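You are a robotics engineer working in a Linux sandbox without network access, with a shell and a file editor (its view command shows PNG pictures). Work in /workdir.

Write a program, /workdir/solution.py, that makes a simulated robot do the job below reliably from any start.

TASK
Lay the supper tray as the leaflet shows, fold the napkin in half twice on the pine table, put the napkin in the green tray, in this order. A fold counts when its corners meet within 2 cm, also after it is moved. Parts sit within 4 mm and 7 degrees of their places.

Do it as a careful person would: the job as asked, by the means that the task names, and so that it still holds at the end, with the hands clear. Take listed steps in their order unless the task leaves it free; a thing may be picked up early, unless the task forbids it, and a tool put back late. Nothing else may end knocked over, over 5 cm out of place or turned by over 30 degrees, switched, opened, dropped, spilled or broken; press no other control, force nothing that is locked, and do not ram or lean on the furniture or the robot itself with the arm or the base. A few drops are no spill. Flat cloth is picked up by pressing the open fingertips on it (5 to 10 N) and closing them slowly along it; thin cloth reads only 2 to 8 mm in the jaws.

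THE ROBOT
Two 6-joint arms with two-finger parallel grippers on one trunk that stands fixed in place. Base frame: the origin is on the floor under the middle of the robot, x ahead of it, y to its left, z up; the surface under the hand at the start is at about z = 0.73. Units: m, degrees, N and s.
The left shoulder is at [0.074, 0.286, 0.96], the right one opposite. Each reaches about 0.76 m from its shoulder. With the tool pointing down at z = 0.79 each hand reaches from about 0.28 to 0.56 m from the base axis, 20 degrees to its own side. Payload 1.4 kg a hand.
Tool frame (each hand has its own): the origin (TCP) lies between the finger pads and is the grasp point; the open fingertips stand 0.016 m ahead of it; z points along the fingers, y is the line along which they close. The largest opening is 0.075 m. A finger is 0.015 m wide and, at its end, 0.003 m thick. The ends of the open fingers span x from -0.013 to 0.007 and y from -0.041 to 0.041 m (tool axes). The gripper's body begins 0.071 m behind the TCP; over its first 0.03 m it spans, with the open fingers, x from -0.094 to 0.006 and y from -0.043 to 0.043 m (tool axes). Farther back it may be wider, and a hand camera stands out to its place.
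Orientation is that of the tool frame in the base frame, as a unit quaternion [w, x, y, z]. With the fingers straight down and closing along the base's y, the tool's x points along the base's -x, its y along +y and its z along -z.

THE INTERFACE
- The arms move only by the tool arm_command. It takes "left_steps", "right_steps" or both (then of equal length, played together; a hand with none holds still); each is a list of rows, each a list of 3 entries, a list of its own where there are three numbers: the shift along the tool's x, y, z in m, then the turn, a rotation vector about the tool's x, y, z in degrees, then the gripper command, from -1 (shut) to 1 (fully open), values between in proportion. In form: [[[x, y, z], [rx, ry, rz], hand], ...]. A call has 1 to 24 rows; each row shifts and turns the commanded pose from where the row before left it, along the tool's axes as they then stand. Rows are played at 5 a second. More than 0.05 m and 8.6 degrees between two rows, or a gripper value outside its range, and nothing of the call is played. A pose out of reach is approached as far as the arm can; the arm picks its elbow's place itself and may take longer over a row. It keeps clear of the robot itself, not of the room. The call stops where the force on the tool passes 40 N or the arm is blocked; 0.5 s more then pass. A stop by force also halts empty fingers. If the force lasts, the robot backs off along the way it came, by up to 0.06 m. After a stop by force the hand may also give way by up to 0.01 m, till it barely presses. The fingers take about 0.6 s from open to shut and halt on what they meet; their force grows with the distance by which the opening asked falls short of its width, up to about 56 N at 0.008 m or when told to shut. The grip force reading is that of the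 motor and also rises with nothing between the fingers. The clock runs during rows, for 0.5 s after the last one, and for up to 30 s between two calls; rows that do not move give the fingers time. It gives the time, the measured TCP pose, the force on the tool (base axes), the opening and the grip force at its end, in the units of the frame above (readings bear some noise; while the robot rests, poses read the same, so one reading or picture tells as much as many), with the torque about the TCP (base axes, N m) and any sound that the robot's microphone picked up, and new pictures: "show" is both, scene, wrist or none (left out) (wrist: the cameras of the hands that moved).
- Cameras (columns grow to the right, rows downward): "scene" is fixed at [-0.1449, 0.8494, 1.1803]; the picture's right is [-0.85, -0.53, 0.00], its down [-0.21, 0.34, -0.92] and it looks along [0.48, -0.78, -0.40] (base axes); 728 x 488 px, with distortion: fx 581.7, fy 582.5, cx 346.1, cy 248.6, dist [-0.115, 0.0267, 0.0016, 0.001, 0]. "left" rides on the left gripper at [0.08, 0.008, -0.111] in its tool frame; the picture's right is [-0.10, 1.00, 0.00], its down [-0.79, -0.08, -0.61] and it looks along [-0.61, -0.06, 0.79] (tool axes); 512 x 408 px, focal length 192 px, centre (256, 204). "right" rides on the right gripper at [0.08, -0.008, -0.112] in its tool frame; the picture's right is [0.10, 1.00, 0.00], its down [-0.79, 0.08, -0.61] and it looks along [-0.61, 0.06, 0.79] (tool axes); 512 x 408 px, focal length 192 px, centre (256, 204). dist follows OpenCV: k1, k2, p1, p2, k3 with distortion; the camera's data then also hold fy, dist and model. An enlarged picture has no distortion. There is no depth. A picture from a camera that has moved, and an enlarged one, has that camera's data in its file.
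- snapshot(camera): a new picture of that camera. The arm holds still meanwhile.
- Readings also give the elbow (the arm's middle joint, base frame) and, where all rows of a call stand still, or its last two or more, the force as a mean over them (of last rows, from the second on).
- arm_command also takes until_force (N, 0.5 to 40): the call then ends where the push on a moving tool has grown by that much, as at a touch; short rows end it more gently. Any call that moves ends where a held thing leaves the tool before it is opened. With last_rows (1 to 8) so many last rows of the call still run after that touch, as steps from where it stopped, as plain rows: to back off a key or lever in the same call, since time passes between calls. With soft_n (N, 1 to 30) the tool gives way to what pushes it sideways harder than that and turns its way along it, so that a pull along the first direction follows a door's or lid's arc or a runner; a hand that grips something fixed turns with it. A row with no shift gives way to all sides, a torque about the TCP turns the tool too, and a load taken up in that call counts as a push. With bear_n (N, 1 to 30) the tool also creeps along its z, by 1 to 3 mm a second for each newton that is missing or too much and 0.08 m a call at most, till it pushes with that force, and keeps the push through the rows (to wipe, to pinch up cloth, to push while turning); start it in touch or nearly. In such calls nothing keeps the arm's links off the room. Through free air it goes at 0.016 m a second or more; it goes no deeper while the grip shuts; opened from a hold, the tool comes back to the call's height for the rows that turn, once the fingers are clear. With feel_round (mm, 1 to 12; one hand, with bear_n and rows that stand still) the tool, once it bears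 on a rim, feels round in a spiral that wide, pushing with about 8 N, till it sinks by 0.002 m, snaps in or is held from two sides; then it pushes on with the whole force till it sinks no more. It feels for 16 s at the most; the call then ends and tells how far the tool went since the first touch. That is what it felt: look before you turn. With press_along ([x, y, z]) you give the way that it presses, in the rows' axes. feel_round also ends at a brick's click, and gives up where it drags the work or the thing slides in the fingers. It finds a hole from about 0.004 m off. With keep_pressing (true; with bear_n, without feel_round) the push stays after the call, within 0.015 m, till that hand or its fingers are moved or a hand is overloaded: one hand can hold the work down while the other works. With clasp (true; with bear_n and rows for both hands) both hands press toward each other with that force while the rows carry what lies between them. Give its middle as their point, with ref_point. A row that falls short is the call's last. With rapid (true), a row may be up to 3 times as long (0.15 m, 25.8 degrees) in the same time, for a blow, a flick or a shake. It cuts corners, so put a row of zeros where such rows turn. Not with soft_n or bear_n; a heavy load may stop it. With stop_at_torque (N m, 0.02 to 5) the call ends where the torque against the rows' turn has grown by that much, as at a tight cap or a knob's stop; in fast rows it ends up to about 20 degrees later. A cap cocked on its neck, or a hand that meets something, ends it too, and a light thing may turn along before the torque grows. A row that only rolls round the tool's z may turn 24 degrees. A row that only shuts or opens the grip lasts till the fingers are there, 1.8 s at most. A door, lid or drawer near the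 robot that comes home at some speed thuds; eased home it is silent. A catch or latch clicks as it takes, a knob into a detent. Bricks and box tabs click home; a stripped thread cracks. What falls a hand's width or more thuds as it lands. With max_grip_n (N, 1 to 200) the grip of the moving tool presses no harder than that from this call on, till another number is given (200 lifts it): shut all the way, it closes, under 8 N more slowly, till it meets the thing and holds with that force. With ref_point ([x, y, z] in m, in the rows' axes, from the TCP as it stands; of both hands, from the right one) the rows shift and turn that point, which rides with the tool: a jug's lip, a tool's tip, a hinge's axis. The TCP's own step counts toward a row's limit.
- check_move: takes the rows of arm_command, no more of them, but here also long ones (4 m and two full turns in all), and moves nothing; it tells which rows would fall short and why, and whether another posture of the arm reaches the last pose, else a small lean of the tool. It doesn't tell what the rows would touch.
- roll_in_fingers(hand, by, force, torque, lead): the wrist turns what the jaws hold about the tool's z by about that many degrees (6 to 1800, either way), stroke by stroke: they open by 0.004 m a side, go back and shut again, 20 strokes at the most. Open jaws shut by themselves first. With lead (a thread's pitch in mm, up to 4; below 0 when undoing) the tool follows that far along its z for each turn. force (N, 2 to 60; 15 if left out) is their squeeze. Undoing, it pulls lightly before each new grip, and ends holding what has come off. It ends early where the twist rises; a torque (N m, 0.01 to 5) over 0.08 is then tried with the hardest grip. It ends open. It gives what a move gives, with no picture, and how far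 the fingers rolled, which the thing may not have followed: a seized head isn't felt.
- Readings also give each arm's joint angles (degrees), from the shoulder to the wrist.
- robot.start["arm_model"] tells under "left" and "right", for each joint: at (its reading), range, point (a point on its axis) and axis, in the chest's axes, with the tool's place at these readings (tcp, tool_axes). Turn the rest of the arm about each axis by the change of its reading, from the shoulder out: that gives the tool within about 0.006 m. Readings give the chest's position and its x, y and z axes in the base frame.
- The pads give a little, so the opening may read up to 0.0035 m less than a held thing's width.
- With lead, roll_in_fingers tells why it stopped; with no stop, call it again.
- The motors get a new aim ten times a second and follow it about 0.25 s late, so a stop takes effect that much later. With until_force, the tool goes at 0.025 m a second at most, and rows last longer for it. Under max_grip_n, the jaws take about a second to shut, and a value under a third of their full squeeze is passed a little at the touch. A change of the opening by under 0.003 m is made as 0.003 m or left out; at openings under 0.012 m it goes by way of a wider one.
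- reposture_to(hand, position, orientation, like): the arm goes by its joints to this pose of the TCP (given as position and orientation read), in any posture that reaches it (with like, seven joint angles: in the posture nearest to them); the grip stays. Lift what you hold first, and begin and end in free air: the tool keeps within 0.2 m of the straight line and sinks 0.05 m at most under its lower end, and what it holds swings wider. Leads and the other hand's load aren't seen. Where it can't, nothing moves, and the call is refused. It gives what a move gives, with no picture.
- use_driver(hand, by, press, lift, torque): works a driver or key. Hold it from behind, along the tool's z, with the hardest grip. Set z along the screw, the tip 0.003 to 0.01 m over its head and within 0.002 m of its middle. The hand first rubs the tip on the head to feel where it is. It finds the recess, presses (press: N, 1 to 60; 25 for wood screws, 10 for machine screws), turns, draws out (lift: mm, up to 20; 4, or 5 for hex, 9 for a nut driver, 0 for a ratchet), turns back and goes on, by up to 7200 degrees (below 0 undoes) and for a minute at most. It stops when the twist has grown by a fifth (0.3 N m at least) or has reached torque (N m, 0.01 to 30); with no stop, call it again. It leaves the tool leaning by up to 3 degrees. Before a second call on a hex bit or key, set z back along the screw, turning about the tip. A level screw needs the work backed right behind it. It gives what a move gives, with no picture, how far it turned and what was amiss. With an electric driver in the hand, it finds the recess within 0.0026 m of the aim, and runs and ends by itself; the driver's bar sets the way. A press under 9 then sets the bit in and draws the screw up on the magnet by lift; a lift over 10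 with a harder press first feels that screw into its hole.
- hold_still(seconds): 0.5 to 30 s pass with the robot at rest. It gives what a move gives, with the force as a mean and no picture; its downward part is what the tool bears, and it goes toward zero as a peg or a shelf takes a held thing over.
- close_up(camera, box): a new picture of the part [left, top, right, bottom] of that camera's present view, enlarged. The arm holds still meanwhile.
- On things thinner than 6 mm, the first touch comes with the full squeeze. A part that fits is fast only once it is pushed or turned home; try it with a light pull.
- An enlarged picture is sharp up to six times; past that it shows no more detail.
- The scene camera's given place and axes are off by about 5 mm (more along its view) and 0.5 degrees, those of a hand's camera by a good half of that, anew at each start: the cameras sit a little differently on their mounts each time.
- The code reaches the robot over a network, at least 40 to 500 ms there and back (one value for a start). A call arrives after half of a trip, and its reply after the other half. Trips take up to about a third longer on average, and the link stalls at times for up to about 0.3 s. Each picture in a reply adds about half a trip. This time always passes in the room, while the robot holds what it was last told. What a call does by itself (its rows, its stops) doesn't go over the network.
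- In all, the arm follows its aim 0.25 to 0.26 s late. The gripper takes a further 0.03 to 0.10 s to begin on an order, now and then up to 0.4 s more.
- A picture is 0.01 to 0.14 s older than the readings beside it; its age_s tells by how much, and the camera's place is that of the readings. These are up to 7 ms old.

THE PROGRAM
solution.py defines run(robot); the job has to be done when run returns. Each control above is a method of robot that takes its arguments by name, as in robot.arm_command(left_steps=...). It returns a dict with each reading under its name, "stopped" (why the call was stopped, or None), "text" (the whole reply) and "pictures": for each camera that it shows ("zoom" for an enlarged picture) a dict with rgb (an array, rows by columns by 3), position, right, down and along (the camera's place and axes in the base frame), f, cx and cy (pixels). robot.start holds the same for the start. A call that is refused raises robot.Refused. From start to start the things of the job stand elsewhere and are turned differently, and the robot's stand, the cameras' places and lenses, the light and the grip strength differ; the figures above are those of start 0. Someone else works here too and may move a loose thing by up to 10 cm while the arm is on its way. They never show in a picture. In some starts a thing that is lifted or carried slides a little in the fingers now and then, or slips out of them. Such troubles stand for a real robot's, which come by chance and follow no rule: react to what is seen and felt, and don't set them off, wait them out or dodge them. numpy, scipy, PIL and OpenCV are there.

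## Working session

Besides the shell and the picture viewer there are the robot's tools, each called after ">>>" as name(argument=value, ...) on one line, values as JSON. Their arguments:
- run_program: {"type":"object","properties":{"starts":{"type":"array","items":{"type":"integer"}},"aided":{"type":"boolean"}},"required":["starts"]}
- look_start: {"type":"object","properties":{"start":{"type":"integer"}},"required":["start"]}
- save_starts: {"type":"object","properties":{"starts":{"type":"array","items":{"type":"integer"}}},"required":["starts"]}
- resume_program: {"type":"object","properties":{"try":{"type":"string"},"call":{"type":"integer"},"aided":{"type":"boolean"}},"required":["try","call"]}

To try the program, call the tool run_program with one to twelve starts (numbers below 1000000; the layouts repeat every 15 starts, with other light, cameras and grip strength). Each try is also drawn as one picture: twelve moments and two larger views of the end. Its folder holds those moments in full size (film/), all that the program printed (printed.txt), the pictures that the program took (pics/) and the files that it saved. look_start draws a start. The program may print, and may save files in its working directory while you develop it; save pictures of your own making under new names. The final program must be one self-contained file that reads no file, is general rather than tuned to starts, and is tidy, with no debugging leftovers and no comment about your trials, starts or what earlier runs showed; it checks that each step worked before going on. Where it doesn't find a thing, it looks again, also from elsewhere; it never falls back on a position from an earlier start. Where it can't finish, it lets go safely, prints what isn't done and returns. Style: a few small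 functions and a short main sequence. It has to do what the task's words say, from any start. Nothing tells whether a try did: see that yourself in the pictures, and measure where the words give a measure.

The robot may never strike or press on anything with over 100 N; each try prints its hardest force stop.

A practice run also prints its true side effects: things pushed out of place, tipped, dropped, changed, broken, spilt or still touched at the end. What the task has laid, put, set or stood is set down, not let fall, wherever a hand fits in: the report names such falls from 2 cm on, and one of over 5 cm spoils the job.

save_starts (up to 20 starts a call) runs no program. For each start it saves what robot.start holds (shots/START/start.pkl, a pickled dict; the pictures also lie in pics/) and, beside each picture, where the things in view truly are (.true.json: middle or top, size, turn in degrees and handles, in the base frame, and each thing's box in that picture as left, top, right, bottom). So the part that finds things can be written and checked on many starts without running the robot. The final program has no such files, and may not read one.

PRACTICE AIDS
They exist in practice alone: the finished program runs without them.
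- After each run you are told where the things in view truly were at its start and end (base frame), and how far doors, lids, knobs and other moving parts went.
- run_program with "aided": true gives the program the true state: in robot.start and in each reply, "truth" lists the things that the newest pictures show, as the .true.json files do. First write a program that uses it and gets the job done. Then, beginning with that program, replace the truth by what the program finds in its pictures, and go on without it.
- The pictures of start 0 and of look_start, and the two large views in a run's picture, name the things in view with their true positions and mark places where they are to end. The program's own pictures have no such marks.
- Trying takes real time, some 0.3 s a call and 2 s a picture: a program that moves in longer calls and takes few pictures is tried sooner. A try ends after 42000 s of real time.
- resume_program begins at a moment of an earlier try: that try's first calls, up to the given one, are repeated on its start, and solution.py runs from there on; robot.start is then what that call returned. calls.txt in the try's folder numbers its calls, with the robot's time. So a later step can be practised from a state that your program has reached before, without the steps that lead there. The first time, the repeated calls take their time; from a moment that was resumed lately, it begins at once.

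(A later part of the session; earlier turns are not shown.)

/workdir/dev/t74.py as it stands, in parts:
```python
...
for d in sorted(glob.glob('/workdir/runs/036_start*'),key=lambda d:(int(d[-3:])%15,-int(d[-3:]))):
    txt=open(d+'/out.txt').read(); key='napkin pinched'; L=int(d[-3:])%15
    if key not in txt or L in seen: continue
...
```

>>> run_program(starts=[196,197,198,199,200,201,203,204,205,207,208,209], aided=true)

```text
start 196: the program ran to its end; ended at 636 s after 438 calls; force stops 0; side effects: none; picture: runs/038_start196/film.png
truly, at the start (base frame, m): rice bowl middle [0.477, -0.196, 0.757], turned 130.0 degrees; relish dish middle [0.606, -0.365, 0.743], turned -120.0 degrees; tea cup middle [0.466, -0.363, 0.759], turned 29.0 degrees; long chopstick middle [0.221, 0.05, 0.747], turned 74.0 degrees; long chopstick middle [0.257, 0.04, 0.747], turned 74.0 degrees; napkin middle [0.42, 0.042, 0.734], its own corners [[0.575, -0.134, 0.731], [0.593, 0.187, 0.731], [0.283, 0.211, 0.759], [0.253, -0.107, 0.731]], 100% lying open; pine table top [0.548, -0.01, 0.73], turned 90.0 degrees; basket top [0.294, 0.297, 0.735], turned -102.0 degrees; supper tray middle [0.283, -0.285, 0.742], turned -90.0 degrees; chopstick stand middle [0.239, 0.045, 0.736], turned -106.0 degrees; green tray middle [0.294, 0.297, 0.745], turned -102.0 degrees
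truly, at the end (base frame, m): rice bowl middle [0.306, -0.207, 0.762], turned 131.0 degrees; relish dish middle [0.314, -0.302, 0.748], turned -165.0 degrees; tea cup middle [0.312, -0.379, 0.764], turned 29.0 degrees; long chopstick middle [0.221, -0.285, 0.753], turned 90.0 degrees; long chopstick middle [0.232, -0.284, 0.753], turned 90.0 degrees; napkin middle [0.475, -0.236, 0.733], its own corners [[0.56, -0.302, 0.731], [0.569, -0.306, 0.733], [0.568, -0.288, 0.735], [0.554, -0.295, 0.731]], 29% lying open; pine table top [0.548, -0.01, 0.73], turned 90.0 degrees; basket top [0.294, 0.297, 0.735], turned -102.0 degrees; supper tray middle [0.283, -0.285, 0.742], turned -90.0 degrees; chopstick stand middle [0.239, 0.045, 0.736], turned -106.0 degrees; supper tray leaflet middle [0.806, -0.113, 0.863], turned -83.0 degrees

start 197: the program ran to its end; ended at 442 s after 289 calls; force stops 0; side effects: none; picture: runs/038_start197/film.png
truly, at the start (base frame, m): rice bowl middle [0.527, -0.211, 0.757], turned 98.0 degrees; relish dish middle [0.48, -0.416, 0.743], turned 88.0 degrees; tea cup middle [0.563, -0.382, 0.759], turned 96.0 degrees; long chopstick middle [0.27, -0.046, 0.747], turned 100.0 degrees; long chopstick middle [0.308, -0.04, 0.747], turned 100.0 degrees; napkin middle [0.457, 0.002, 0.736], its own corners [[0.628, -0.159, 0.731], [0.611, 0.164, 0.732], [0.297, 0.149, 0.75], [0.314, -0.163, 0.755]], 98% lying open; pine table top [0.598, -0.06, 0.73], turned 90.0 degrees; basket top [0.368, 0.228, 0.735], turned -87.0 degrees; chopstick stand middle [0.289, -0.043, 0.736], turned -80.0 degrees; supper tray middle [0.333, -0.335, 0.742], turned -90.0 degrees; green tray middle [0.368, 0.228, 0.745], turned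 -87.0 degrees
truly, at the end (base frame, m): rice bowl middle [0.355, -0.257, 0.762], turned 99.0 degrees; relish dish middle [0.363, -0.351, 0.748], turned 89.0 degrees; tea cup middle [0.363, -0.431, 0.764], turned 96.0 degrees; long chopstick middle [0.271, -0.335, 0.753], turned 90.0 degrees; long chopstick middle [0.281, -0.336, 0.753], turned 90.0 degrees; napkin middle [0.362, 0.229, 0.739], its own corners [[0.45, 0.162, 0.736], [0.457, 0.166, 0.736], [0.462, 0.187, 0.737], [0.41, 0.162, 0.736]], 28% lying open; pine table top [0.598, -0.06, 0.73], turned 90.0 degrees; basket top [0.368, 0.228, 0.735], turned -87.0 degrees; supper tray middle [0.333, -0.335, 0.742], turned -90.0 degrees; green tray middle [0.368, 0.228, 0.745], turned -87.0 degrees; chopstick stand middle [0.289, -0.043, 0.736], turned -80.0 degrees

start 198: the program ran to its end; ended at 473 s after 351 calls; force stops 1, the hardest at 40 N; side effects: none; picture: runs/038_start198/film.png
truly, at the start (base frame, m): rice bowl middle [0.502, -0.192, 0.757], turned 67.0 degrees; relish dish middle [0.44, -0.312, 0.743], turned 60.0 degrees; tea cup middle [0.56, -0.415, 0.759], turned -74.0 degrees; long chopstick middle [0.233, 0.084, 0.747], turned 101.0 degrees; long chopstick middle [0.271, 0.092, 0.747], turned 101.0 degrees; napkin middle [0.417, 0.042, 0.732], its own corners [[0.544, -0.156, 0.731], [0.61, 0.159, 0.731], [0.3, 0.223, 0.751], [0.233, -0.076, 0.731]], 100% lying open; pine table top [0.548, -0.01, 0.73], turned 90.0 degrees; basket top [0.363, 0.327, 0.735], turned -91.0 degrees; chopstick stand middle [0.252, 0.088, 0.736], turned -79.0 degrees; supper tray middle [0.283, -0.285, 0.742], turned -90.0 degrees; green tray middle [0.363, 0.327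, 0.745], turned -91.0 degrees
truly, at the end (base frame, m): rice bowl middle [0.306, -0.206, 0.762], turned 69.0 degrees; relish dish middle [0.312, -0.302, 0.748], turned 60.0 degrees; tea cup middle [0.312, -0.378, 0.764], turned -73.0 degrees; long chopstick middle [0.223, -0.283, 0.753], turned 90.0 degrees; long chopstick middle [0.232, -0.283, 0.753], turned 90.0 degrees; napkin middle [0.364, 0.33, 0.739], its own corners [[0.45, 0.256, 0.736], [0.451, 0.26, 0.737], [0.447, 0.269, 0.739], [0.442, 0.263, 0.736]], 27% lying open; pine table top [0.548, -0.01, 0.73], turned 90.0 degrees; basket top [0.363, 0.327, 0.735], turned -91.0 degrees; chopstick stand middle [0.252, 0.088, 0.736], turned -79.0 degrees; supper tray middle [0.283, -0.285, 0.742], turned -90.0 degrees; green tray middle [0.363, 0.327, 0.745], turned -91.0 degrees

start 199: the program ran to its end; ended at 561 s after 317 calls; force stops 0; side effects: none; picture: runs/038_start199/film.png
truly, at the start (base frame, m): rice bowl middle [0.593, -0.245, 0.757], turned -170.0 degrees; relish dish middle [0.555, -0.375, 0.743], turned 107.0 degrees; tea cup middle [0.656, -0.368, 0.759], turned 129.0 degrees; long chopstick middle [0.318, -0.061, 0.747], turned 112.0 degrees; long chopstick middle [0.354, -0.047, 0.747], turned 112.0 degrees; napkin middle [0.572, -0.002, 0.731], its own corners [[0.726, -0.18, 0.731], [0.748, 0.142, 0.731], [0.426, 0.169, 0.735], [0.405, -0.153, 0.731]], 100% lying open; pine table top [0.648, -0.06, 0.73], turned 90.0 degrees; basket top [0.424, 0.273, 0.735], turned -80.0 degrees; chopstick stand middle [0.336, -0.054, 0.736], turned -68.0 degrees; supper tray middle [0.383, -0.335, 0.742], turned -90.0 degrees; green tray middle [0.424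, 0.273, 0.745], turned -80.0 degrees
truly, at the end (base frame, m): rice bowl middle [0.406, -0.257, 0.762], turned -168.0 degrees; relish dish middle [0.411, -0.353, 0.748], turned 107.0 degrees; tea cup middle [0.412, -0.43, 0.764], turned 115.0 degrees; long chopstick middle [0.321, -0.336, 0.753], turned 90.0 degrees; long chopstick middle [0.332, -0.336, 0.753], turned 90.0 degrees; napkin middle [0.568, -0.12, 0.734], its own corners [[0.675, -0.269, 0.731], [0.628, -0.018, 0.764], [0.616, 0.002, 0.735], [0.665, -0.246, 0.731]], 47% lying open; pine table top [0.648, -0.06, 0.73], turned 90.0 degrees; basket top [0.626, 0.107, 0.735], turned -87.0 degrees; supper tray middle [0.383, -0.335, 0.742], turned -90.0 degrees; chopstick stand middle [0.336, -0.054, 0.736], turned -68.0 degrees; green tray middle [0.626, 0.107, 0.745], turned -87.0 degrees

start 200: the program ran to its end; ended at 505 s after 307 calls; force stops 0; side effects: none; picture: runs/038_start200/film.png
truly, at the start (base frame, m): rice bowl middle [0.551, -0.182, 0.757], turned -3.0 degrees; relish dish middle [0.693, -0.255, 0.743], turned -23.0 degrees; tea cup middle [0.689, -0.398, 0.759], turned 164.0 degrees; long chopstick middle [0.317, 0.026, 0.747], turned 75.0 degrees; long chopstick middle [0.354, 0.016, 0.747], turned 75.0 degrees; napkin middle [0.565, 0.021, 0.73], its own corners [[0.734, -0.143, 0.731], [0.727, 0.179, 0.731], [0.404, 0.177, 0.731], [0.412, -0.144, 0.731]], 100% lying open; pine table top [0.648, -0.01, 0.73], turned 90.0 degrees; basket top [0.406, 0.296, 0.735], turned -75.0 degrees; supper tray middle [0.383, -0.285, 0.742], turned -90.0 degrees; chopstick stand middle [0.335, 0.021, 0.736], turned -105.0 degrees; green tray middle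 [0.406, 0.296, 0.745], turned -75.0 degrees
truly, at the end (base frame, m): rice bowl middle [0.406, -0.206, 0.762], turned -1.0 degrees; relish dish middle [0.415, -0.302, 0.748], turned -9.0 degrees; tea cup middle [0.411, -0.379, 0.764], turned 149.0 degrees; long chopstick middle [0.332, -0.284, 0.753], turned 90.0 degrees; long chopstick middle [0.323, -0.284, 0.753], turned 90.0 degrees; napkin middle [0.397, 0.297, 0.738], its own corners [[0.498, 0.243, 0.736], [0.494, 0.243, 0.738], [0.486, 0.251, 0.739], [0.489, 0.248, 0.736]], 27% lying open; pine table top [0.648, -0.01, 0.73], turned 90.0 degrees; basket top [0.406, 0.296, 0.735], turned -75.0 degrees; chopstick stand middle [0.335, 0.021, 0.736], turned -105.0 degrees; green tray middle [0.406, 0.296, 0.745], turned -75.0 degrees; supper tray middle [0.383, -0.285, 0.742], turned -90.0 degrees

start 201: the program ran to its end; ended at 643 s after 433 calls; force stops 1, the hardest at 48 N; side effects: none; picture: runs/038_start201/film.png
truly, at the start (base frame, m): rice bowl middle [0.517, -0.218, 0.757], turned -164.0 degrees; relish dish middle [0.717, -0.376, 0.743], turned 162.0 degrees; tea cup middle [0.495, -0.363, 0.759], turned 15.0 degrees; long chopstick middle [0.286, -0.032, 0.747], turned 96.0 degrees; long chopstick middle [0.324, -0.028, 0.747], turned 96.0 degrees; napkin middle [0.481, -0.026, 0.74], its own corners [[0.608, -0.142, 0.731], [0.602, 0.091, 0.731], [0.378, 0.108, 0.731], [0.386, -0.133, 0.731]], 55% lying open; pine table top [0.598, -0.06, 0.73], turned 90.0 degrees; basket top [0.439, 0.25, 0.735], turned -102.0 degrees; chopstick stand middle [0.305, -0.03, 0.736], turned -84.0 degrees; supper tray middle [0.333, -0.335, 0.742], turned -90.0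 degrees; green tray middle [0.439, 0.25, 0.745], turned -102.0 degrees
truly, at the end (base frame, m): rice bowl middle [0.357, -0.257, 0.762], turned -159.0 degrees; relish dish middle [0.364, -0.352, 0.748], turned -150.0 degrees; tea cup middle [0.362, -0.429, 0.764], turned 16.0 degrees; long chopstick middle [0.271, -0.337, 0.753], turned 89.0 degrees; long chopstick middle [0.281, -0.338, 0.753], turned 91.0 degrees; napkin middle [0.435, 0.256, 0.739], its own corners [[0.504, 0.168, 0.737], [0.504, 0.169, 0.738], [0.507, 0.182, 0.738], [0.491, 0.175, 0.736]], 27% lying open; pine table top [0.598, -0.06, 0.73], turned 90.0 degrees; basket top [0.439, 0.25, 0.735], turned -102.0 degrees; chopstick stand middle [0.305, -0.03, 0.736], turned -84.0 degrees; supper tray middle [0.333, -0.335, 0.742], turned -90.0 degrees; green tray middle [0.439, 0.25, 0.745], turned -102.0 degrees

start 203: the program ran to its end; ended at 345 s after 283 calls; force stops 0; side effects: none; picture: runs/038_start203/film.png
truly, at the start (base frame, m): rice bowl middle [0.533, -0.195, 0.757], turned -135.0 degrees; relish dish middle [0.445, -0.322, 0.743], turned 145.0 degrees; tea cup middle [0.55, -0.338, 0.759], turned -26.0 degrees; long chopstick middle [0.235, 0.055, 0.747], turned 88.0 degrees; long chopstick middle [0.273, 0.053, 0.747], turned 88.0 degrees; napkin middle [0.487, 0.024, 0.731], its own corners [[0.653, -0.145, 0.731], [0.654, 0.178, 0.731], [0.331, 0.186, 0.731], [0.33, -0.137, 0.731]], 100% lying open; pine table top [0.548, -0.01, 0.73], turned 90.0 degrees; basket top [0.354, 0.319, 0.735], turned -100.0 degrees; chopstick stand middle [0.254, 0.054, 0.736], turned -92.0 degrees; supper tray middle [0.283, -0.285, 0.742], turned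 -90.0 degrees; green tray middle [0.354, 0.319, 0.745], turned -100.0 degrees
truly, at the end (base frame, m): rice bowl middle [0.306, -0.206, 0.762], turned -131.0 degrees; relish dish middle [0.312, -0.303, 0.748], turned 144.0 degrees; tea cup middle [0.311, -0.38, 0.764], turned -25.0 degrees; long chopstick middle [0.222, -0.285, 0.753], turned 90.0 degrees; long chopstick middle [0.232, -0.284, 0.753], turned 90.0 degrees; napkin middle [0.351, 0.32, 0.739], its own corners [[0.424, 0.234, 0.736], [0.428, 0.237, 0.737], [0.43, 0.25, 0.738], [0.417, 0.245, 0.736]], 27% lying open; pine table top [0.548, -0.01, 0.73], turned 90.0 degrees; basket top [0.354, 0.319, 0.735], turned -100.0 degrees; chopstick stand middle [0.254, 0.054, 0.736], turned -92.0 degrees; green tray middle [0.354, 0.319, 0.745], turned -100.0 degrees; supper tray middle [0.283, -0.285, 0.742], turned -90.0 degrees

start 204: the program ran to its end; ended at 159 s after 136 calls; force stops 0; side effects: none; picture: runs/038_start204/film.png
truly, at the start (base frame, m): rice bowl middle [0.616, -0.17, 0.757], turned 131.0 degrees; relish dish middle [0.693, -0.307, 0.743], turned 80.0 degrees; tea cup middle [0.561, -0.358, 0.759], turned -165.0 degrees; long chopstick middle [0.319, 0.01, 0.747], turned 93.0 degrees; long chopstick middle [0.357, 0.012, 0.747], turned 93.0 degrees; napkin middle [0.54, 0.046, 0.732], its own corners [[0.688, -0.137, 0.731], [0.719, 0.184, 0.731], [0.404, 0.191, 0.768], [0.368, -0.093, 0.734]], 100% lying open; pine table top [0.648, -0.01, 0.73], turned 90.0 degrees; basket top [0.452, 0.296, 0.735], turned -90.0 degrees; supper tray middle [0.383, -0.285, 0.742], turned -90.0 degrees; chopstick stand middle [0.338, 0.011, 0.736], turned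 -87.0 degrees; green tray middle [0.452, 0.296, 0.745], turned -90.0 degrees
truly, at the end (base frame, m): rice bowl middle [0.404, -0.208, 0.762], turned 137.0 degrees; relish dish middle [0.737, -0.244, 0.743], turned 90.0 degrees; tea cup middle [0.561, -0.358, 0.759], turned -165.0 degrees; long chopstick middle [0.319, 0.01, 0.747], turned 93.0 degrees; long chopstick middle [0.357, 0.012, 0.747], turned 93.0 degrees; napkin middle [0.54, 0.046, 0.732], its own corners [[0.688, -0.137, 0.731], [0.719, 0.184, 0.731], [0.404, 0.191, 0.768], [0.368, -0.093, 0.734]], 100% lying open; pine table top [0.648, -0.01, 0.73], turned 90.0 degrees; basket top [0.452, 0.296, 0.735], turned -90.0 degrees; green tray middle [0.452, 0.296, 0.745], turned -90.0 degrees; supper tray leaflet middle [0.89, -0.057, 0.863], turned -94.0 degrees; supper tray middle [0.383, -0.285, 0.742], turned -90.0 degrees; chopstick stand middle [0.338, 0.011, 0.736], turned -87.0 degrees

start 205: the program ran to its end; ended at 551 s after 419 calls; force stops 0; side effects: none; picture: runs/038_start205/film.png
truly, at the start (base frame, m): rice bowl middle [0.601, -0.277, 0.757], turned 127.0 degrees; relish dish middle [0.547, -0.458, 0.743], turned 118.0 degrees; tea cup middle [0.65, -0.457, 0.759], turned 7.0 degrees; long chopstick middle [0.338, -0.084, 0.747], turned 94.0 degrees; long chopstick middle [0.376, -0.081, 0.747], turned 94.0 degrees; napkin middle [0.521, -0.045, 0.735], its own corners [[0.669, -0.227, 0.731], [0.698, 0.095, 0.731], [0.385, 0.123, 0.751], [0.356, -0.188, 0.741]], 100% lying open; pine table top [0.648, -0.11, 0.73], turned 90.0 degrees; basket top [0.413, 0.197, 0.735], turned -92.0 degrees; chopstick stand middle [0.357, -0.082, 0.736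], turned -86.0 degrees; supper tray middle [0.383, -0.385, 0.742], turned -90.0 degrees; green tray middle [0.413, 0.197, 0.745], turned -92.0 degrees
truly, at the end (base frame, m): rice bowl middle [0.405, -0.307, 0.762], turned 132.0 degrees; relish dish middle [0.414, -0.404, 0.748], turned 89.0 degrees; tea cup middle [0.413, -0.481, 0.764], turned -8.0 degrees; long chopstick middle [0.323, -0.385, 0.753], turned 90.0 degrees; long chopstick middle [0.332, -0.386, 0.753], turned 90.0 degrees; napkin middle [0.407, 0.198, 0.738], its own corners [[0.485, 0.117, 0.736], [0.489, 0.124, 0.737], [0.484, 0.132, 0.739], [0.475, 0.121, 0.736]], 27% lying open; pine table top [0.648, -0.11, 0.73], turned 90.0 degrees; basket top [0.413, 0.197, 0.735], turned -92.0 degrees; chopstick stand middle [0.357, -0.082, 0.736], turned -86.0 degrees; supper tray middle [0.383, -0.385, 0.742], turned -90.0 degrees; green tray middle [0.413, 0.197, 0.745], turned -92.0 degrees

start 207: the program ran to its end; ended at 426 s after 320 calls; force stops 0; side effects: none; picture: runs/038_start207/film.png
truly, at the start (base frame, m): rice bowl middle [0.494, -0.279, 0.757], turned 98.0 degrees; relish dish middle [0.625, -0.34, 0.743], turned -23.0 degrees; tea cup middle [0.429, -0.463, 0.759], turned -127.0 degrees; long chopstick middle [0.204, -0.093, 0.747], turned 101.0 degrees; long chopstick middle [0.241, -0.086, 0.747], turned 101.0 degrees; napkin middle [0.46, -0.045, 0.733], its own corners [[0.608, -0.227, 0.731], [0.638, 0.094, 0.731], [0.33, 0.125, 0.761], [0.288, -0.188, 0.731]], 100% lying open; pine table top [0.548, -0.11, 0.73], turned 90.0 degrees; basket top [0.413, 0.203, 0.735], turned -70.0 degrees; supper tray middle [0.283, -0.385, 0.742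], turned -90.0 degrees; chopstick stand middle [0.222, -0.09, 0.736], turned -79.0 degrees; green tray middle [0.413, 0.203, 0.745], turned -70.0 degrees
truly, at the end (base frame, m): rice bowl middle [0.305, -0.307, 0.762], turned 98.0 degrees; relish dish middle [0.315, -0.403, 0.748], turned -81.0 degrees; tea cup middle [0.312, -0.478, 0.764], turned -126.0 degrees; long chopstick middle [0.221, -0.385, 0.753], turned 90.0 degrees; long chopstick middle [0.232, -0.384, 0.753], turned 90.0 degrees; napkin middle [0.404, 0.202, 0.738], its own corners [[0.507, 0.155, 0.736], [0.51, 0.159, 0.737], [0.504, 0.171, 0.739], [0.498, 0.164, 0.736]], 28% lying open; pine table top [0.548, -0.11, 0.73], turned 90.0 degrees; basket top [0.413, 0.203, 0.735], turned -70.0 degrees; supper tray middle [0.283, -0.385, 0.742], turned -90.0 degrees; chopstick stand middle [0.222, -0.09, 0.736], turned -79.0 degrees; green tray middle [0.413, 0.203, 0.745], turned -70.0 degrees

start 208: the program ran to its end; ended at 438 s after 368 calls; force stops 0; side effects: none; picture: runs/038_start208/film.png
truly, at the start (base frame, m): rice bowl middle [0.527, -0.175, 0.757], turned 95.0 degrees; relish dish middle [0.569, -0.304, 0.743], turned 71.0 degrees; tea cup middle [0.519, -0.417, 0.759], turned -30.0 degrees; long chopstick middle [0.225, 0.083, 0.747], turned 114.0 degrees; long chopstick middle [0.26, 0.098, 0.747], turned 114.0 degrees; napkin middle [0.453, 0.034, 0.731], its own corners [[0.646, -0.102, 0.731], [0.589, 0.216, 0.731], [0.271, 0.164, 0.731], [0.328, -0.147, 0.741]], 100% lying open; pine table top [0.548, -0.01, 0.73], turned 90.0 degrees; basket top [0.353, 0.321, 0.735], turned -91.0 degrees; chopstick stand middle [0.242, 0.091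, 0.736], turned -66.0 degrees; supper tray middle [0.283, -0.285, 0.742], turned -90.0 degrees; green tray middle [0.353, 0.321, 0.745], turned -91.0 degrees
truly, at the end (base frame, m): rice bowl middle [0.306, -0.206, 0.762], turned 97.0 degrees; relish dish middle [0.311, -0.303, 0.748], turned 86.0 degrees; tea cup middle [0.313, -0.379, 0.764], turned -30.0 degrees; long chopstick middle [0.222, -0.284, 0.753], turned 90.0 degrees; long chopstick middle [0.232, -0.285, 0.753], turned 90.0 degrees; napkin middle [0.346, 0.325, 0.739], its own corners [[0.427, 0.246, 0.736], [0.431, 0.251, 0.737], [0.43, 0.262, 0.738], [0.42, 0.255, 0.736]], 27% lying open; pine table top [0.548, -0.01, 0.73], turned 90.0 degrees; basket top [0.353, 0.321, 0.735], turned -91.0 degrees; chopstick stand middle [0.242, 0.091, 0.736], turned -66.0 degrees; supper tray middle [0.282, -0.285, 0.742], turned -90.0 degrees; green tray middle [0.353, 0.321, 0.745], turned -91.0 degrees

start 209: the program ran to its end; ended at 377 s after 285 calls; force stops 0; side effects: none; picture: runs/038_start209/film.png
truly, at the start (base frame, m): rice bowl middle [0.632, -0.486, 0.757], turned 58.0 degrees; relish dish middle [0.623, -0.267, 0.743], turned 57.0 degrees; tea cup middle [0.487, -0.494, 0.759], turned -146.0 degrees; long chopstick middle [0.266, -0.039, 0.747], turned 115.0 degrees; long chopstick middle [0.301, -0.023, 0.747], turned 115.0 degrees; napkin middle [0.518, -0.054, 0.731], its own corners [[0.684, -0.222, 0.731], [0.684, 0.1, 0.731], [0.365, 0.099, 0.753], [0.362, -0.216, 0.731]], 100% lying open; pine table top [0.598, -0.11, 0.73], turned 90.0 degrees; basket top [0.373, 0.207, 0.735], turned -82.0 degrees; chopstick stand middle [0.284, -0.031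, 0.736], turned -65.0 degrees; supper tray middle [0.333, -0.385, 0.742], turned -90.0 degrees; green tray middle [0.373, 0.207, 0.745], turned -82.0 degrees
truly, at the end (base frame, m): rice bowl middle [0.356, -0.306, 0.762], turned 56.0 degrees; relish dish middle [0.363, -0.404, 0.748], turned -17.0 degrees; tea cup middle [0.364, -0.477, 0.764], turned -131.0 degrees; long chopstick middle [0.271, -0.387, 0.753], turned 89.0 degrees; long chopstick middle [0.281, -0.388, 0.753], turned 90.0 degrees; napkin middle [0.368, 0.215, 0.739], its own corners [[0.457, 0.148, 0.736], [0.462, 0.153, 0.737], [0.458, 0.162, 0.74], [0.449, 0.153, 0.736]], 27% lying open; pine table top [0.598, -0.11, 0.73], turned 90.0 degrees; basket top [0.373, 0.207, 0.735], turned -82.0 degrees; chopstick stand middle [0.284, -0.031, 0.736], turned -65.0 degrees; supper tray middle [0.333, -0.385, 0.742], turned -90.0 degrees; green tray middle [0.373, 0.207, 0.745], turned -82.0 degrees
```

```bash
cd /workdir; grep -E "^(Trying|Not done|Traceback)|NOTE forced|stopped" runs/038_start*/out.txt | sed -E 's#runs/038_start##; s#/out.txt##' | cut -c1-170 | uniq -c
```

```text
      1 196:   NOTE forced reject
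      1 196:Trying again: the fingers do not hold the napkin's middle line
      1 196:Trying again: the napkin does not lie flat under the hands
      5 196:Trying again: the napkin is not in the fingers
      1 196:Not done: putting the napkin in the green tray (the napkin is not in the fingers)
      1 198:#222 t=255.9  stopped in row 2 (right hand): the force on the tool passed its limit at 40 N (the readings are from after the stop); the commanded pose is now the meas
      1 198:Trying the first chopstick again: a move was stopped: stopped in row 2 (right hand): the force on the tool passed its limit at 40 N (the readings are from after the s
      1 198:   NOTE forced reject
      1 198:Trying again: the fingers do not hold the napkin's middle line
      1 198:Trying again: the napkin does not lie flat under the hands
      1 199:Trying again: the fingers do not hold the two layers neatly
      4 199:Trying again: the napkin's corners do not meet
      1 199:Not done: the second fold, putting the napkin in the green tray (the napkin's corners do not meet)
      1 200:   NOTE forced reject
      1 200:Trying again: the fingers do not hold the napkin's middle line
      1 200:Trying again: the napkin does not lie flat under the hands
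      1 201:Trying again: the napkin is out of reach
      1 201:Trying the first chopstick again: the fingers missed the first chopstick
      1 201:Trying the first chopstick again: the fingers did not get round the first chopstick
      1 201:Trying the first chopstick again: the fingers missed the first chopstick
      1 201:#275 t=394.2 {'max_grip_n': 30} stopped in row 3 (right hand): the force on the tool passed its limit at 48 N (the readings are from after the stop); the commanded po
      1 201:Trying the first chopstick again: the first chopstick slipped out of the fingers
      1 201:#297 t=427.1 {'max_grip_n': 30} stopped in row 3 (right hand): the held thing left the tool; the commanded pose is now the measured one r4 [ 0.278 -0.36   0.776] F[0.
      1 201:Trying the first chopstick again: the first chopstick slipped out of the fingers
      7 204:Trying the relish dish again: the relish dish is no longer there
      1 204:Not done: laying the tray, the first fold, the second fold, putting the napkin in the green tray (the relish dish is not in its place)
      1 205:Trying the relish dish again: the relish dish is no longer there
      1 205:Trying again: a pose is out of reach
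      1 205:Trying again: the fingers do not hold the napkin's middle line
      2 205:Trying again: the napkin does not lie flat under the hands
      1 208:   NOTE forced reject
      1 208:Trying again: the fingers do not hold the napkin's middle line
      1 208:Trying again: the napkin does not lie flat under the hands
```

```bash
cd /workdir; python3 dev/nap.py 038 | grep -E '==|pinched|smoothed|FOLD|creased|held|TRAY|HELD' | cut -c1-110 | awk '/HELD/{h=h $2 $3 $4 $5 " "; next} {print $0, h; h=""}'
```

```text
== 196 layout 1 
  #218 pinched  sides 286.0 281.0 top 0.748 [1.7,2.0][7.5,9.5] 
  #222 smoothed c0 [ 679 -159  731] c1[  1 321   0] c2[-320  315    0] c3[-299   -3    0] max 449 top 0.743 
  #230 smoothed c0 [ 679 -161  731] c1[  0 322   0] c2[-319  322    0] c3[-309    3    0] max 453 top 0.741 
  #246 pinched  sides 284.0 281.0 top 0.747 [1.7,1.7][6.6,10.5] 
  #251 FOLD1    c2-c1 [-3  4  0] c3-c0 [-4  7 -1] top 0.744 
  #270 FOLD2    c0 [ 556 -287  731] c1[ 5 -8  1] c2[6 1 3] c3[-5  7  0] max 18 top 0.752 [2.8][7.2] 
  #287 creased  c0 [ 556 -285  731] c1[ 9 -4  2] c2[6 2 3] c3[-5  7  0] max 17 top 0.747 
  #296 held     c0 [ 556 -289  731] c1[10 -4  2] c2[7 2 3] c3[-5  7  0] max 18 top 0.747 0.0 
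  #298 FOLD2    c0 [ 556 -289  731] c1[ 9 -4  2] c2[7 3 3] c3[-5  7  0] max 17 top 0.747 
  #315 creased  c0 [ 556 -287  731] c1[ 9 -4  2] c2[7 4 3] c3[-5  7  0] max 17 top 0.746 
  #324 held     c0 [ 557 -291  731] c1[ 9 -4  2] c2[7 4 3] c3[-6  7  0] max 18 top 0.747 0.0 
  #326 FOLD2    c0 [ 557 -291  731] c1[ 9 -4  2] c2[7 4 3] c3[-6  7  0] max 18 top 0.747 
  #343 creased  c0 [ 556 -289  731] c1[10 -4  2] c2[8 4 3] c3[-5  7  0] max 18 top 0.746 
  #352 held     c0 [ 557 -293  731] c1[ 9 -4  2] c2[7 4 3] c3[-5  7  0] max 17 top 0.746 0.0 
  #354 FOLD2    c0 [ 557 -293  731] c1[ 9 -4  2] c2[7 4 3] c3[-5  7  0] max 17 top 0.746 
  #371 creased  c0 [ 557 -291  731] c1[ 9 -4  2] c2[7 4 4] c3[-5  7  0] max 17 top 0.746 
  #380 held     c0 [ 558 -298  731] c1[ 9 -4  2] c2[7 5 4] c3[-6  7  0] max 18 top 0.746 0.0 
  #382 FOLD2    c0 [ 558 -298  731] c1[ 9 -4  2] c2[7 5 4] c3[-6  7  0] max 18 top 0.747 
  #399 creased  c0 [ 558 -296  731] c1[ 9 -4  2] c2[7 4 4] c3[-6  7  0] max 18 top 0.746 
  #408 held     c0 [ 559 -301  731] c1[ 9 -4  2] c2[7 5 3] c3[-6  7  0] max 18 top 0.746 0.0 
  #410 FOLD2    c0 [ 559 -301  731] c1[ 9 -3  2] c2[7 8 4] c3[-6  7  0] max 18 top 0.746 
  #427 creased  c0 [ 558 -299  731] c1[10 -4  2] c2[8 6 4] c3[-5  7  0] max 18 top 0.746 
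  #436 held     c0 [ 559 -304  731] c1[10 -3  2] c2[8 7 4] c3[-5  8  0] max 18 top 0.747 0.0 
== 197 layout 2 
  #220 pinched  sides 284.0 278.0 top 0.749 [1.7,1.7][10.3,11.4] 
  #225 FOLD1    c2-c1 [ 0  1 -1] c3-c0 [-39   3   0] top 0.748 
  #244 FOLD2    c0 [ 615 -289  731] c1[10 -1  0] c2[ 8 10  1] c3[-39   4   0] max 49 top 0.753 [2.6][8.0] 
  #261 creased  c0 [ 616 -284  731] c1[7 0 1] c2[ 7 13  1] c3[-39   2   0] max 47 top 0.75 
  #270 held     c0 [ 616 -284  731] c1[7 0 0] c2[10 17  1] c3[-39   2   0] max 51 top 0.755 2.3 
  #289 TRAY     c0 [450 162 736] c1[7 4 0] c2[12 25  1] c3[-40   0   0] max 57 top 0.762 
== 198 layout 3 
  #254 pinched  sides 286.0 282.0 top 0.75 [1.7,1.7][8.8,8.2] 
  #258 smoothed c0 [ 619 -128  731] c1[  3 319   0] c2[-301  330    0] c3[-305   11    0] max 446 top 0.743 
  #266 smoothed c0 [ 610 -133  731] c1[  9 323   0] c2[-304  334    0] c3[-311   20    0] max 451 top 0.74 
  #282 pinched  sides 287.0 279.0 top 0.747 [1.7,1.7][8.7,11.3] 
  #287 FOLD1    c2-c1 [-3  5 -1] c3-c0 [-18  29  -1] top 0.744 
  #306 FOLD2    c0 [ 555 -291  731] c1[ 4 -2  0] c2[-1  7  4] c3[-20  26  -1] max 36 top 0.76 [2.6][5.3] 
  #323 creased  c0 [ 556 -285  731] c1[3 0 0] c2[-1 11  3] c3[-22  24  -1] max 34 top 0.755 
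  #332 held     c0 [ 556 -285  731] c1[3 0 0] c2[-1 10  3] c3[-22  24  -1] max 34 top 0.76 2.0 
  #351 TRAY     c0 [450 256 736] c1[1 4 1] c2[-3 13  3] c3[-8  7  0] max 13 top 0.756 
== 199 layout 4 
  #268 pinched  sides 278.0 281.0 top 0.747 [1.7,2.0][8.8,8.2] 
  #273 FOLD1    c2-c1 [-20  30   2] c3-c0 [-4 41  0] top 0.766 
== 200 layout 5 [5.6][8.5] [5.3][6.8] [5.3][5.2] 
  #210 pinched  sides 285.0 282.0 top 0.748 [1.6,1.8][12.9,8.6] 
  #214 smoothed c0 [ 722 -140  731] c1[-17 319   1] c2[-317  316    0] c3[-310   -4    0] max 447 top 0.744 
  #222 smoothed c0 [ 712 -147  731] c1[ -4 323   1] c2[-320  323    0] c3[-315    5    0] max 454 top 0.737 
  #238 pinched  sides 289.0 280.0 top 0.749 [1.6,1.6][12.4,9.3] 
  #243 FOLD1    c2-c1 [-8  6  0] c3-c0 [-7  8  0] top 0.746 
  #262 FOLD2    c0 [ 683 -289  732] c1[-2 -7 -1] c2[-11   3  12] c3[-8  5 -1] max 18 top 0.763 [3.0][7.9] 
  #279 creased  c0 [ 683 -289  732] c1[-3 -3  1] c2[-11   8   3] c3[-8  5 -1] max 13 top 0.758 
  #288 held     c0 [ 683 -289  732] c1[-4 -2  2] c2[-11   9   3] c3[-8  5 -1] max 14 top 0.757 2.3 
  #307 TRAY     c0 [498 243 736] c1[-4  0  2] c2[-12   8   3] c3[-9  5  0] max 14 top 0.755 
== 201 layout 6 
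  #365 pinched  sides 285.0 252.0 top 0.756 [1.8,2.1][7.8,11.6] 
  #370 FOLD1    c2-c1 [ 2  1 -1] c3-c0 [-15   0   0] top 0.745 
  #388 FOLD2    c0 [ 601 -307  731] c1[ 0 -8  0] c2[1 4 2] c3[-15   3   0] max 18 top 0.757 [2.5][7.7] 
  #405 creased  c0 [ 602 -304  731] c1[ 1 -3  1] c2[ 3 12  2] c3[-15   2   0] max 20 top 0.755 
  #414 held     c0 [ 602 -304  731] c1[ 2 -3  1] c2[ 3 12  2] c3[-15   2   0] max 20 top 0.762 2.1 
  #433 TRAY     c0 [504 168 737] c1[0 1 1] c2[ 3 14  1] c3[-13   7  -1] max 17 top 0.762 
== 203 layout 8 
  #215 pinched  sides 286.0 281.0 top 0.749 [2.0,1.6][11.0,12.4] 
  #220 FOLD1    c2-c1 [-4  6  0] c3-c0 [-6  9  0] top 0.744 
  #238 FOLD2    c0 [ 559 -285  731] c1[ 3 -6  0] c2[1 7 3] c3[-8 10  0] max 19 top 0.762 [2.3][10.2] 
  #255 creased  c0 [ 560 -278  731] c1[5 0 1] c2[ 6 13  3] c3[-9 10  0] max 17 top 0.759 
  #264 held     c0 [ 560 -278  731] c1[5 0 1] c2[ 6 14  3] c3[-9  9  0] max 16 top 0.761 2.0 
  #283 TRAY     c0 [424 234 736] c1[4 3 1] c2[ 6 16  2] c3[-7 11  0] max 17 top 0.761 
== 204 layout 9 
== 205 layout 10 
  #303 pinched  sides 269.0 279.0 top 0.755 [1.9,1.6][11.6,12.2] 
  #307 smoothed c0 [ 714 -251  731] c1[ -4 317   0] c2[-294  325    0] c3[-294    7    0] max 438 top 0.749 
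  #321 smoothed c0 [ 708 -261  731] c1[ 10 322   0] c2[-301  335    0] c3[-308   17    0] max 450 top 0.743 
  #335 smoothed c0 [ 701 -266  731] c1[ 26 320   0] c2[-291  346    0] c3[-301   25    0] max 452 top 0.746 
  #351 pinched  sides 285.0 275.0 top 0.75 [1.6,1.8][5.6,8.7] 
  #356 FOLD1    c2-c1 [-4  5 -1] c3-c0 [-10   5   0] top 0.748 
  #374 FOLD2    c0 [ 662 -279  731] c1[5 5 3] c2[-2  9  5] c3[-11   1   0] max 16 top 0.755 [2.2][6.5] 
  #391 creased  c0 [ 661 -273  731] c1[4 7 3] c2[-2 15  4] c3[-11   2   0] max 16 top 0.752 
  #400 held     c0 [ 660 -277  731] c1[5 7 3] c2[-2 15  4] c3[-11   2   0] max 17 top 0.758 1.9 
  #419 TRAY     c0 [485 117 736] c1[4 7 1] c2[-1 15  3] c3[-10   4   0] max 15 top 0.758 
== 207 layout 12 
  #251 pinched  sides 286.0 281.0 top 0.746 [1.8,1.8][6.4,9.4] 
  #256 FOLD1    c2-c1 [-2  6 -1] c3-c0 [-5  7  0] top 0.744 
  #275 FOLD2    c0 [ 547 -302  731] c1[ 5 -4  1] c2[2 7 8] c3[-5  9  0] max 16 top 0.755 [2.9][9.6] 
  #292 creased  c0 [ 548 -297  731] c1[ 5 -1  2] c2[ 3 14  6] c3[-5  8  0] max 15 top 0.754 
  #301 held     c0 [ 549 -297  731] c1[4 0 2] c2[ 1 15  6] c3[-6  9  0] max 16 top 0.756 2.0 
  #320 TRAY     c0 [507 155 736] c1[3 4 1] c2[-3 16  3] c3[-9  9  0] max 16 top 0.756 
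== 208 layout 13 
  #272 pinched  sides 287.0 283.0 top 0.748 [1.6,2.0][10.9,9.0] 
  #276 smoothed c0 [ 636 -129  731] c1[ -7 320   0] c2[-312  321    0] c3[-308    2    0] max 447 top 0.743 
  #284 smoothed c0 [ 624 -134  731] c1[ -1 324   0] c2[-316  326    0] c3[-316    9    0] max 454 top 0.738 
  #300 pinched  sides 287.0 280.0 top 0.748 [1.6,1.6][10.8,11.8] 
  #305 FOLD1    c2-c1 [-4  5  0] c3-c0 [-4 10  0] top 0.744 
  #323 FOLD2    c0 [ 556 -290  731] c1[8 0 1] c2[ 4 10  3] c3[-7  9  0] max 17 top 0.755 [2.7][5.9] 
  #340 creased  c0 [ 557 -286  731] c1[6 3 1] c2[ 3 16  3] c3[-8  9  0] max 16 top 0.752 
  #349 held     c0 [ 557 -286  731] c1[6 3 1] c2[ 3 16  2] c3[-8  8  0] max 16 top 0.757 2.0 
  #368 TRAY     c0 [427 246 736] c1[4 5 1] c2[ 3 16  2] c3[-7  9  0] max 16 top 0.758 
== 209 layout 14 
  #216 pinched  sides 288.0 282.0 top 0.748 [1.8,1.8][9.4,11.9] 
  #221 FOLD1    c2-c1 [-5  6  0] c3-c0 [-3  8 -1] top 0.744 
  #240 FOLD2    c0 [ 605 -285  731] c1[ 6 -3  2] c2[2 8 6] c3[-7  4  0] max 14 top 0.757 [2.4][8.7] 
  #257 creased  c0 [ 605 -280  731] c1[6 2 1] c2[ 3 11  5] c3[-8  4  0] max 14 top 0.756 
  #266 held     c0 [ 605 -280  731] c1[6 2 1] c2[ 2 11  5] c3[-8  4  0] max 14 top 0.758 2.1 
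  #285 TRAY     c0 [457 148 736] c1[5 5 1] c2[ 1 14  4] c3[-8  5  0] max 14 top 0.76 
```

```bash
cd /workdir; grep -n -E "NOTE (spread|lever|caught)|corners \[|napkin (seen|pinched|FOLD1)|^   side" runs/038_start199/out.txt | head -60 | cut -c1-190; echo; grep -n -E "NOTE (spread|lever|caught)|napkin seen" runs/036_start184/out.txt | head -44 | cut -c1-170
```

```text
230:   corners [[747, 150], [424, 176], [402, -153], [722, -177]] [1, 0, 1, 1]
231:  napkin seen [[0.726, -0.18, 0.731], [0.748, 0.142, 0.731], [0.426, 0.169, 0.735], [0.405, -0.153, 0.731]] 0.738 1.0
232:   NOTE spread [-6.  1.  8.] gain 17 slack 0 [1, 3] 
248:   corners [[730, 161], [423, 174], [412, -153], [725, -166]] [1, 0, 1, 1]
249:  napkin seen [[0.731, -0.169, 0.731], [0.73, 0.152, 0.731], [0.426, 0.169, 0.735], [0.413, -0.153, 0.731]] 0.744 1.0
250:   NOTE spread [-2. -4.  5.] gain 14 slack 8 [0, 2] caught
259:   NOTE lever 0.5 -0.9 0.0017 [ 10. -36.   5.]
261:   NOTE caught [ -16. -103.    5.] [0.427, 0.267, 0.745] -79.0 0
262:   NOTE lever 0.7 4.7 0.0017 [ 11. -33.   5.]
264:   NOTE caught [ -16. -103.    5.] [0.427, 0.267, 0.745] -79.0 0
265:   NOTE lever 0.7 10.0 0.0017 [ 10. -33.   5.]
267:   NOTE caught [ -17. -103.    5.] [0.428, 0.266, 0.745] -79.0 0
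268:   NOTE lever 0.7 15.2 0.0017 [ 11. -33.   4.]
270:   NOTE caught [ -16. -103.    5.] [0.428, 0.265, 0.745] -79.0 0
271:   NOTE lever 0.8 20.5 0.0017 [ 12. -33.   4.]
273:   NOTE caught [ -16. -103.    5.] [0.428, 0.265, 0.745] -79.0 0
274:   NOTE lever 1 25.9 0.0017 [ 12. -34.   6.]
276:   NOTE caught [ -16. -103.    5.] [0.428, 0.265, 0.745] -79.0 0
277:   NOTE lever 1.3 31.0 0.0017 [ 11. -35.   8.]
282:   NOTE caught [ -17. -103.    5.] [0.424, 0.266, 0.745] -80.0 0
288:   corners [[721, 175], [409, 171], [394, -129], [707, -154]] [1, 0, 0, 1]
289:  napkin seen [[0.711, -0.156, 0.731], [0.719, 0.167, 0.731], [0.421, 0.168, 0.735], [0.396, -0.129, 0.731]] 0.757 0.99
290:   NOTE spread [ 15. -19.   6.] gain 80 slack 0 [1, 3] 
305:   corners [[728, 172], [419, 168], [421, -153], [738, -153]] [1, 0, 1, 1]
306:  napkin seen [[0.741, -0.155, 0.731], [0.723, 0.165, 0.731], [0.421, 0.168, 0.735], [0.421, -0.153, 0.731]] 0.743 0.99
307:   NOTE spread [-6. -9.  3.] gain 11 slack 8 [0, 2] 
499:   corners [[726, 172], [417, 168], [421, -153], [736, -153]] [1, 0, 1, 1]
500:  napkin seen [[0.741, -0.155, 0.731], [0.723, 0.165, 0.731], [0.421, 0.168, 0.735], [0.421, -0.153, 0.731]] 0.743 0.99
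501:   NOTE spread [-4. -9.  3.] gain 11 slack 10 [0, 2] 
516:   corners [[721, 172], [420, 169], [423, -156], [736, -155]] [1, 0, 1, 1]
517:  napkin seen [[0.743, -0.157, 0.731], [0.718, 0.165, 0.731], [0.421, 0.168, 0.735], [0.423, -0.154, 0.731]] 0.745 0.97
518:   NOTE spread [-3. -8.  2.] gain 9 slack 12 [0, 2] caught
527:   NOTE lever 0.5 -1.0 0.0031 [  8. -34.   5.]
529:   NOTE caught [ -15. -103.    5.] [0.424, 0.265, 0.745] -81.0 0
530:   NOTE lever 0.7 4.2 0.0028 [  9. -31.   5.]
532:   NOTE caught [ -15. -103.    5.] [0.424, 0.265, 0.745] -81.0 0
533:   NOTE lever 0.7 9.5 0.0025 [  8. -31.   5.]
535:   NOTE caught [ -15. -103.    5.] [0.424, 0.265, 0.745] -81.0 0
536:   NOTE lever 0.7 14.7 0.0025 [  9. -29.   5.]
538:   NOTE caught [ -15. -103.    5.] [0.424, 0.265, 0.745] -81.0 0
539:   NOTE lever 0.8 19.7 0.0025 [  8. -29.   5.]
541:   NOTE caught [ -15. -103.    5.] [0.424, 0.265, 0.745] -81.0 0
542:   NOTE lever 1 24.5 0.0028 [  9. -30.   6.]
544:   NOTE caught [ -15. -104.    5.] [0.424, 0.265, 0.745] -81.0 0
545:   NOTE lever 1.3 29.4 0.0028 [  9. -31.   8.]
547:   NOTE caught [ -16. -105.    5.] [0.424, 0.265, 0.745] -81.0 0
548:   NOTE lever 1.6 34.7 0.0031 [  9. -32.  10.]
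553:   NOTE caught [ -16. -104.    5.] [0.426, 0.26, 0.745] -80.0 0
559:   corners [[716, 188], [403, 166], [403, -137], [716, -147]] [1, 0, 1, 1]
560:  napkin seen [[0.721, -0.149, 0.731], [0.715, 0.174, 0.731], [0.425, 0.16, 0.735], [0.404, -0.136, 0.731]] 0.754 0.99
561:   NOTE spread [ 11. -23.   4.] gain 59 slack 4 [0, 2] 
576:   corners [[724, 176], [423, 164], [419, -155], [734, -157]] [1, 1, 1, 1]
577:  napkin seen [[0.74, -0.16, 0.731], [0.723, 0.162, 0.731], [0.425, 0.16, 0.735], [0.421, -0.154, 0.731]] 0.752 0.98
578:   NOTE spread [ -7. -11.   3.] gain 12 slack 8 [1, 3] 
583:   side left -175 151
584:   side right -156 166
596:  napkin pinched [[0.718, -0.161, 0.731], [0.703, 0.163, 0.731], [0.425, 0.16, 0.735], [0.437, -0.16, 0.731]] 0.747 0.89
597:   side left -149 141
598:   side right -147 139
621:   corners [[639, 20], [497, 17], [511, -301], [667, -303]] [1, 1, 1, 1]

232:  napkin seen [[0.726, -0.18, 0.731], [0.748, 0.142, 0.731], [0.426, 0.169, 0.735], [0.405, -0.153, 0.731]] 0.738 1.0
233:   NOTE spread [-5. -0.  7.] gain 17 slack 0 [1, 3] 
249:  napkin seen [[0.742, -0.16, 0.731], [0.726, 0.158, 0.731], [0.426, 0.169, 0.735], [0.42, -0.154, 0.731]] 0.747 0.98
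250:   NOTE spread [-1. -7.  3.] gain 10 slack 15 [0, 2] caught
259:   NOTE lever 0.5 -1.2 0.0042 [ 11. -35.   4.]
261:   NOTE caught [ -16. -103.    5.] [0.425, 0.256, 0.745] -80.0 0
262:   NOTE lever 0.7 3.8 0.0019 [ 11. -33.   4.]
264:   NOTE caught [ -16. -103.    5.] [0.425, 0.256, 0.745] -80.0 0
265:   NOTE lever 0.7 8.9 0.0019 [ 11. -33.   5.]
267:   NOTE caught [ -16. -103.    5.] [0.425, 0.256, 0.745] -80.0 0
268:   NOTE lever 0.7 14.0 0.0019 [ 12. -34.   5.]
270:   NOTE caught [ -16. -103.    5.] [0.425, 0.256, 0.745] -80.0 0
271:   NOTE lever 0.8 19.0 0.0019 [ 12. -35.   6.]
273:   NOTE caught [ -16. -103.    5.] [0.425, 0.256, 0.745] -80.0 0
274:   NOTE lever 1 24.2 0.0019 [ 12. -36.   8.]
276:   NOTE caught [ -16. -104.    5.] [0.425, 0.256, 0.745] -80.0 0
277:   NOTE lever 1.3 29.6 0.0023 [ 12. -37.   9.]
279:   NOTE caught [ -15. -105.    5.] [0.425, 0.256, 0.745] -80.0 0
280:   NOTE lever 1.6 35.8 0.0023 [ 11. -38.  12.]
285:   NOTE caught [ -21. -106.    1.] [0.423, 0.259, 0.745] -81.0 0
292:  napkin seen [[0.72, -0.159, 0.731], [0.736, 0.163, 0.731], [0.419, 0.159, 0.731], [0.4, -0.127, 0.731]] 0.75 0.99
293:   NOTE spread [  3. -23.   7.] gain 71 slack 0 [1, 3] caught
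302:   NOTE lever 0.5 -0.4 0.0027 [ 14. -39.   6.]
304:   NOTE caught [ -15. -119.    1.] [0.421, 0.266, 0.745] -82.0 0
305:   NOTE lever 0.7 5.2 0.0027 [ 14. -37.   6.]
307:   NOTE caught [ -15. -120.    1.] [0.421, 0.266, 0.745] -82.0 0
308:   NOTE lever 0.7 11.2 0.0027 [ 14. -37.   5.]
310:   NOTE caught [ -15. -120.    1.] [0.421, 0.266, 0.745] -82.0 0
311:   NOTE lever 0.7 16.6 0.0027 [ 14. -35.   5.]
313:   NOTE caught [ -15. -121.    1.] [0.421, 0.266, 0.745] -82.0 0
314:   NOTE lever 0.8 22.1 0.0027 [ 14. -35.   5.]
316:   NOTE caught [ -15. -121.    1.] [0.421, 0.266, 0.745] -82.0 0
317:   NOTE lever 1 27.3 0.0027 [ 14. -35.   4.]
319:   NOTE caught [ -15. -123.    1.] [0.421, 0.266, 0.745] -82.0 0
320:   NOTE lever 1.3 32.4 0.0027 [ 14. -35.   6.]
325:   NOTE caught [ -29. -105.    3.] [0.417, 0.27, 0.745] -82.0 0
332:  napkin seen [[0.702, -0.146, 0.731], [0.722, 0.177, 0.731], [0.403, 0.162, 0.733], [0.393, -0.099, 0.731]] 0.746 0.95
333:   NOTE spread [ 17. -36.   8.] gain 135 slack 0 [1, 3] 
349:  napkin seen [[0.74, -0.16, 0.731], [0.728, 0.162, 0.731], [0.418, 0.157, 0.738], [0.422, -0.148, 0.731]] 0.741 0.99
350:   NOTE spread [ -8. -11.   4.] gain 14 slack 11 [0, 2] 
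366:  napkin seen [[0.741, -0.161, 0.731], [0.72, 0.157, 0.731], [0.403, 0.138, 0.737], [0.423, -0.167, 0.731]] 0.741 1.0
367:   NOTE spread [-3. -1.  1.] gain 1 slack 6 [1, 2] 
556:  napkin seen [[0.741, -0.161, 0.731], [0.72, 0.157, 0.731], [0.403, 0.138, 0.737], [0.423, -0.167, 0.731]] 0.741 1.0
557:   NOTE spread [-3.  0.  1.] gain 1 slack 5 [1, 2] 
```

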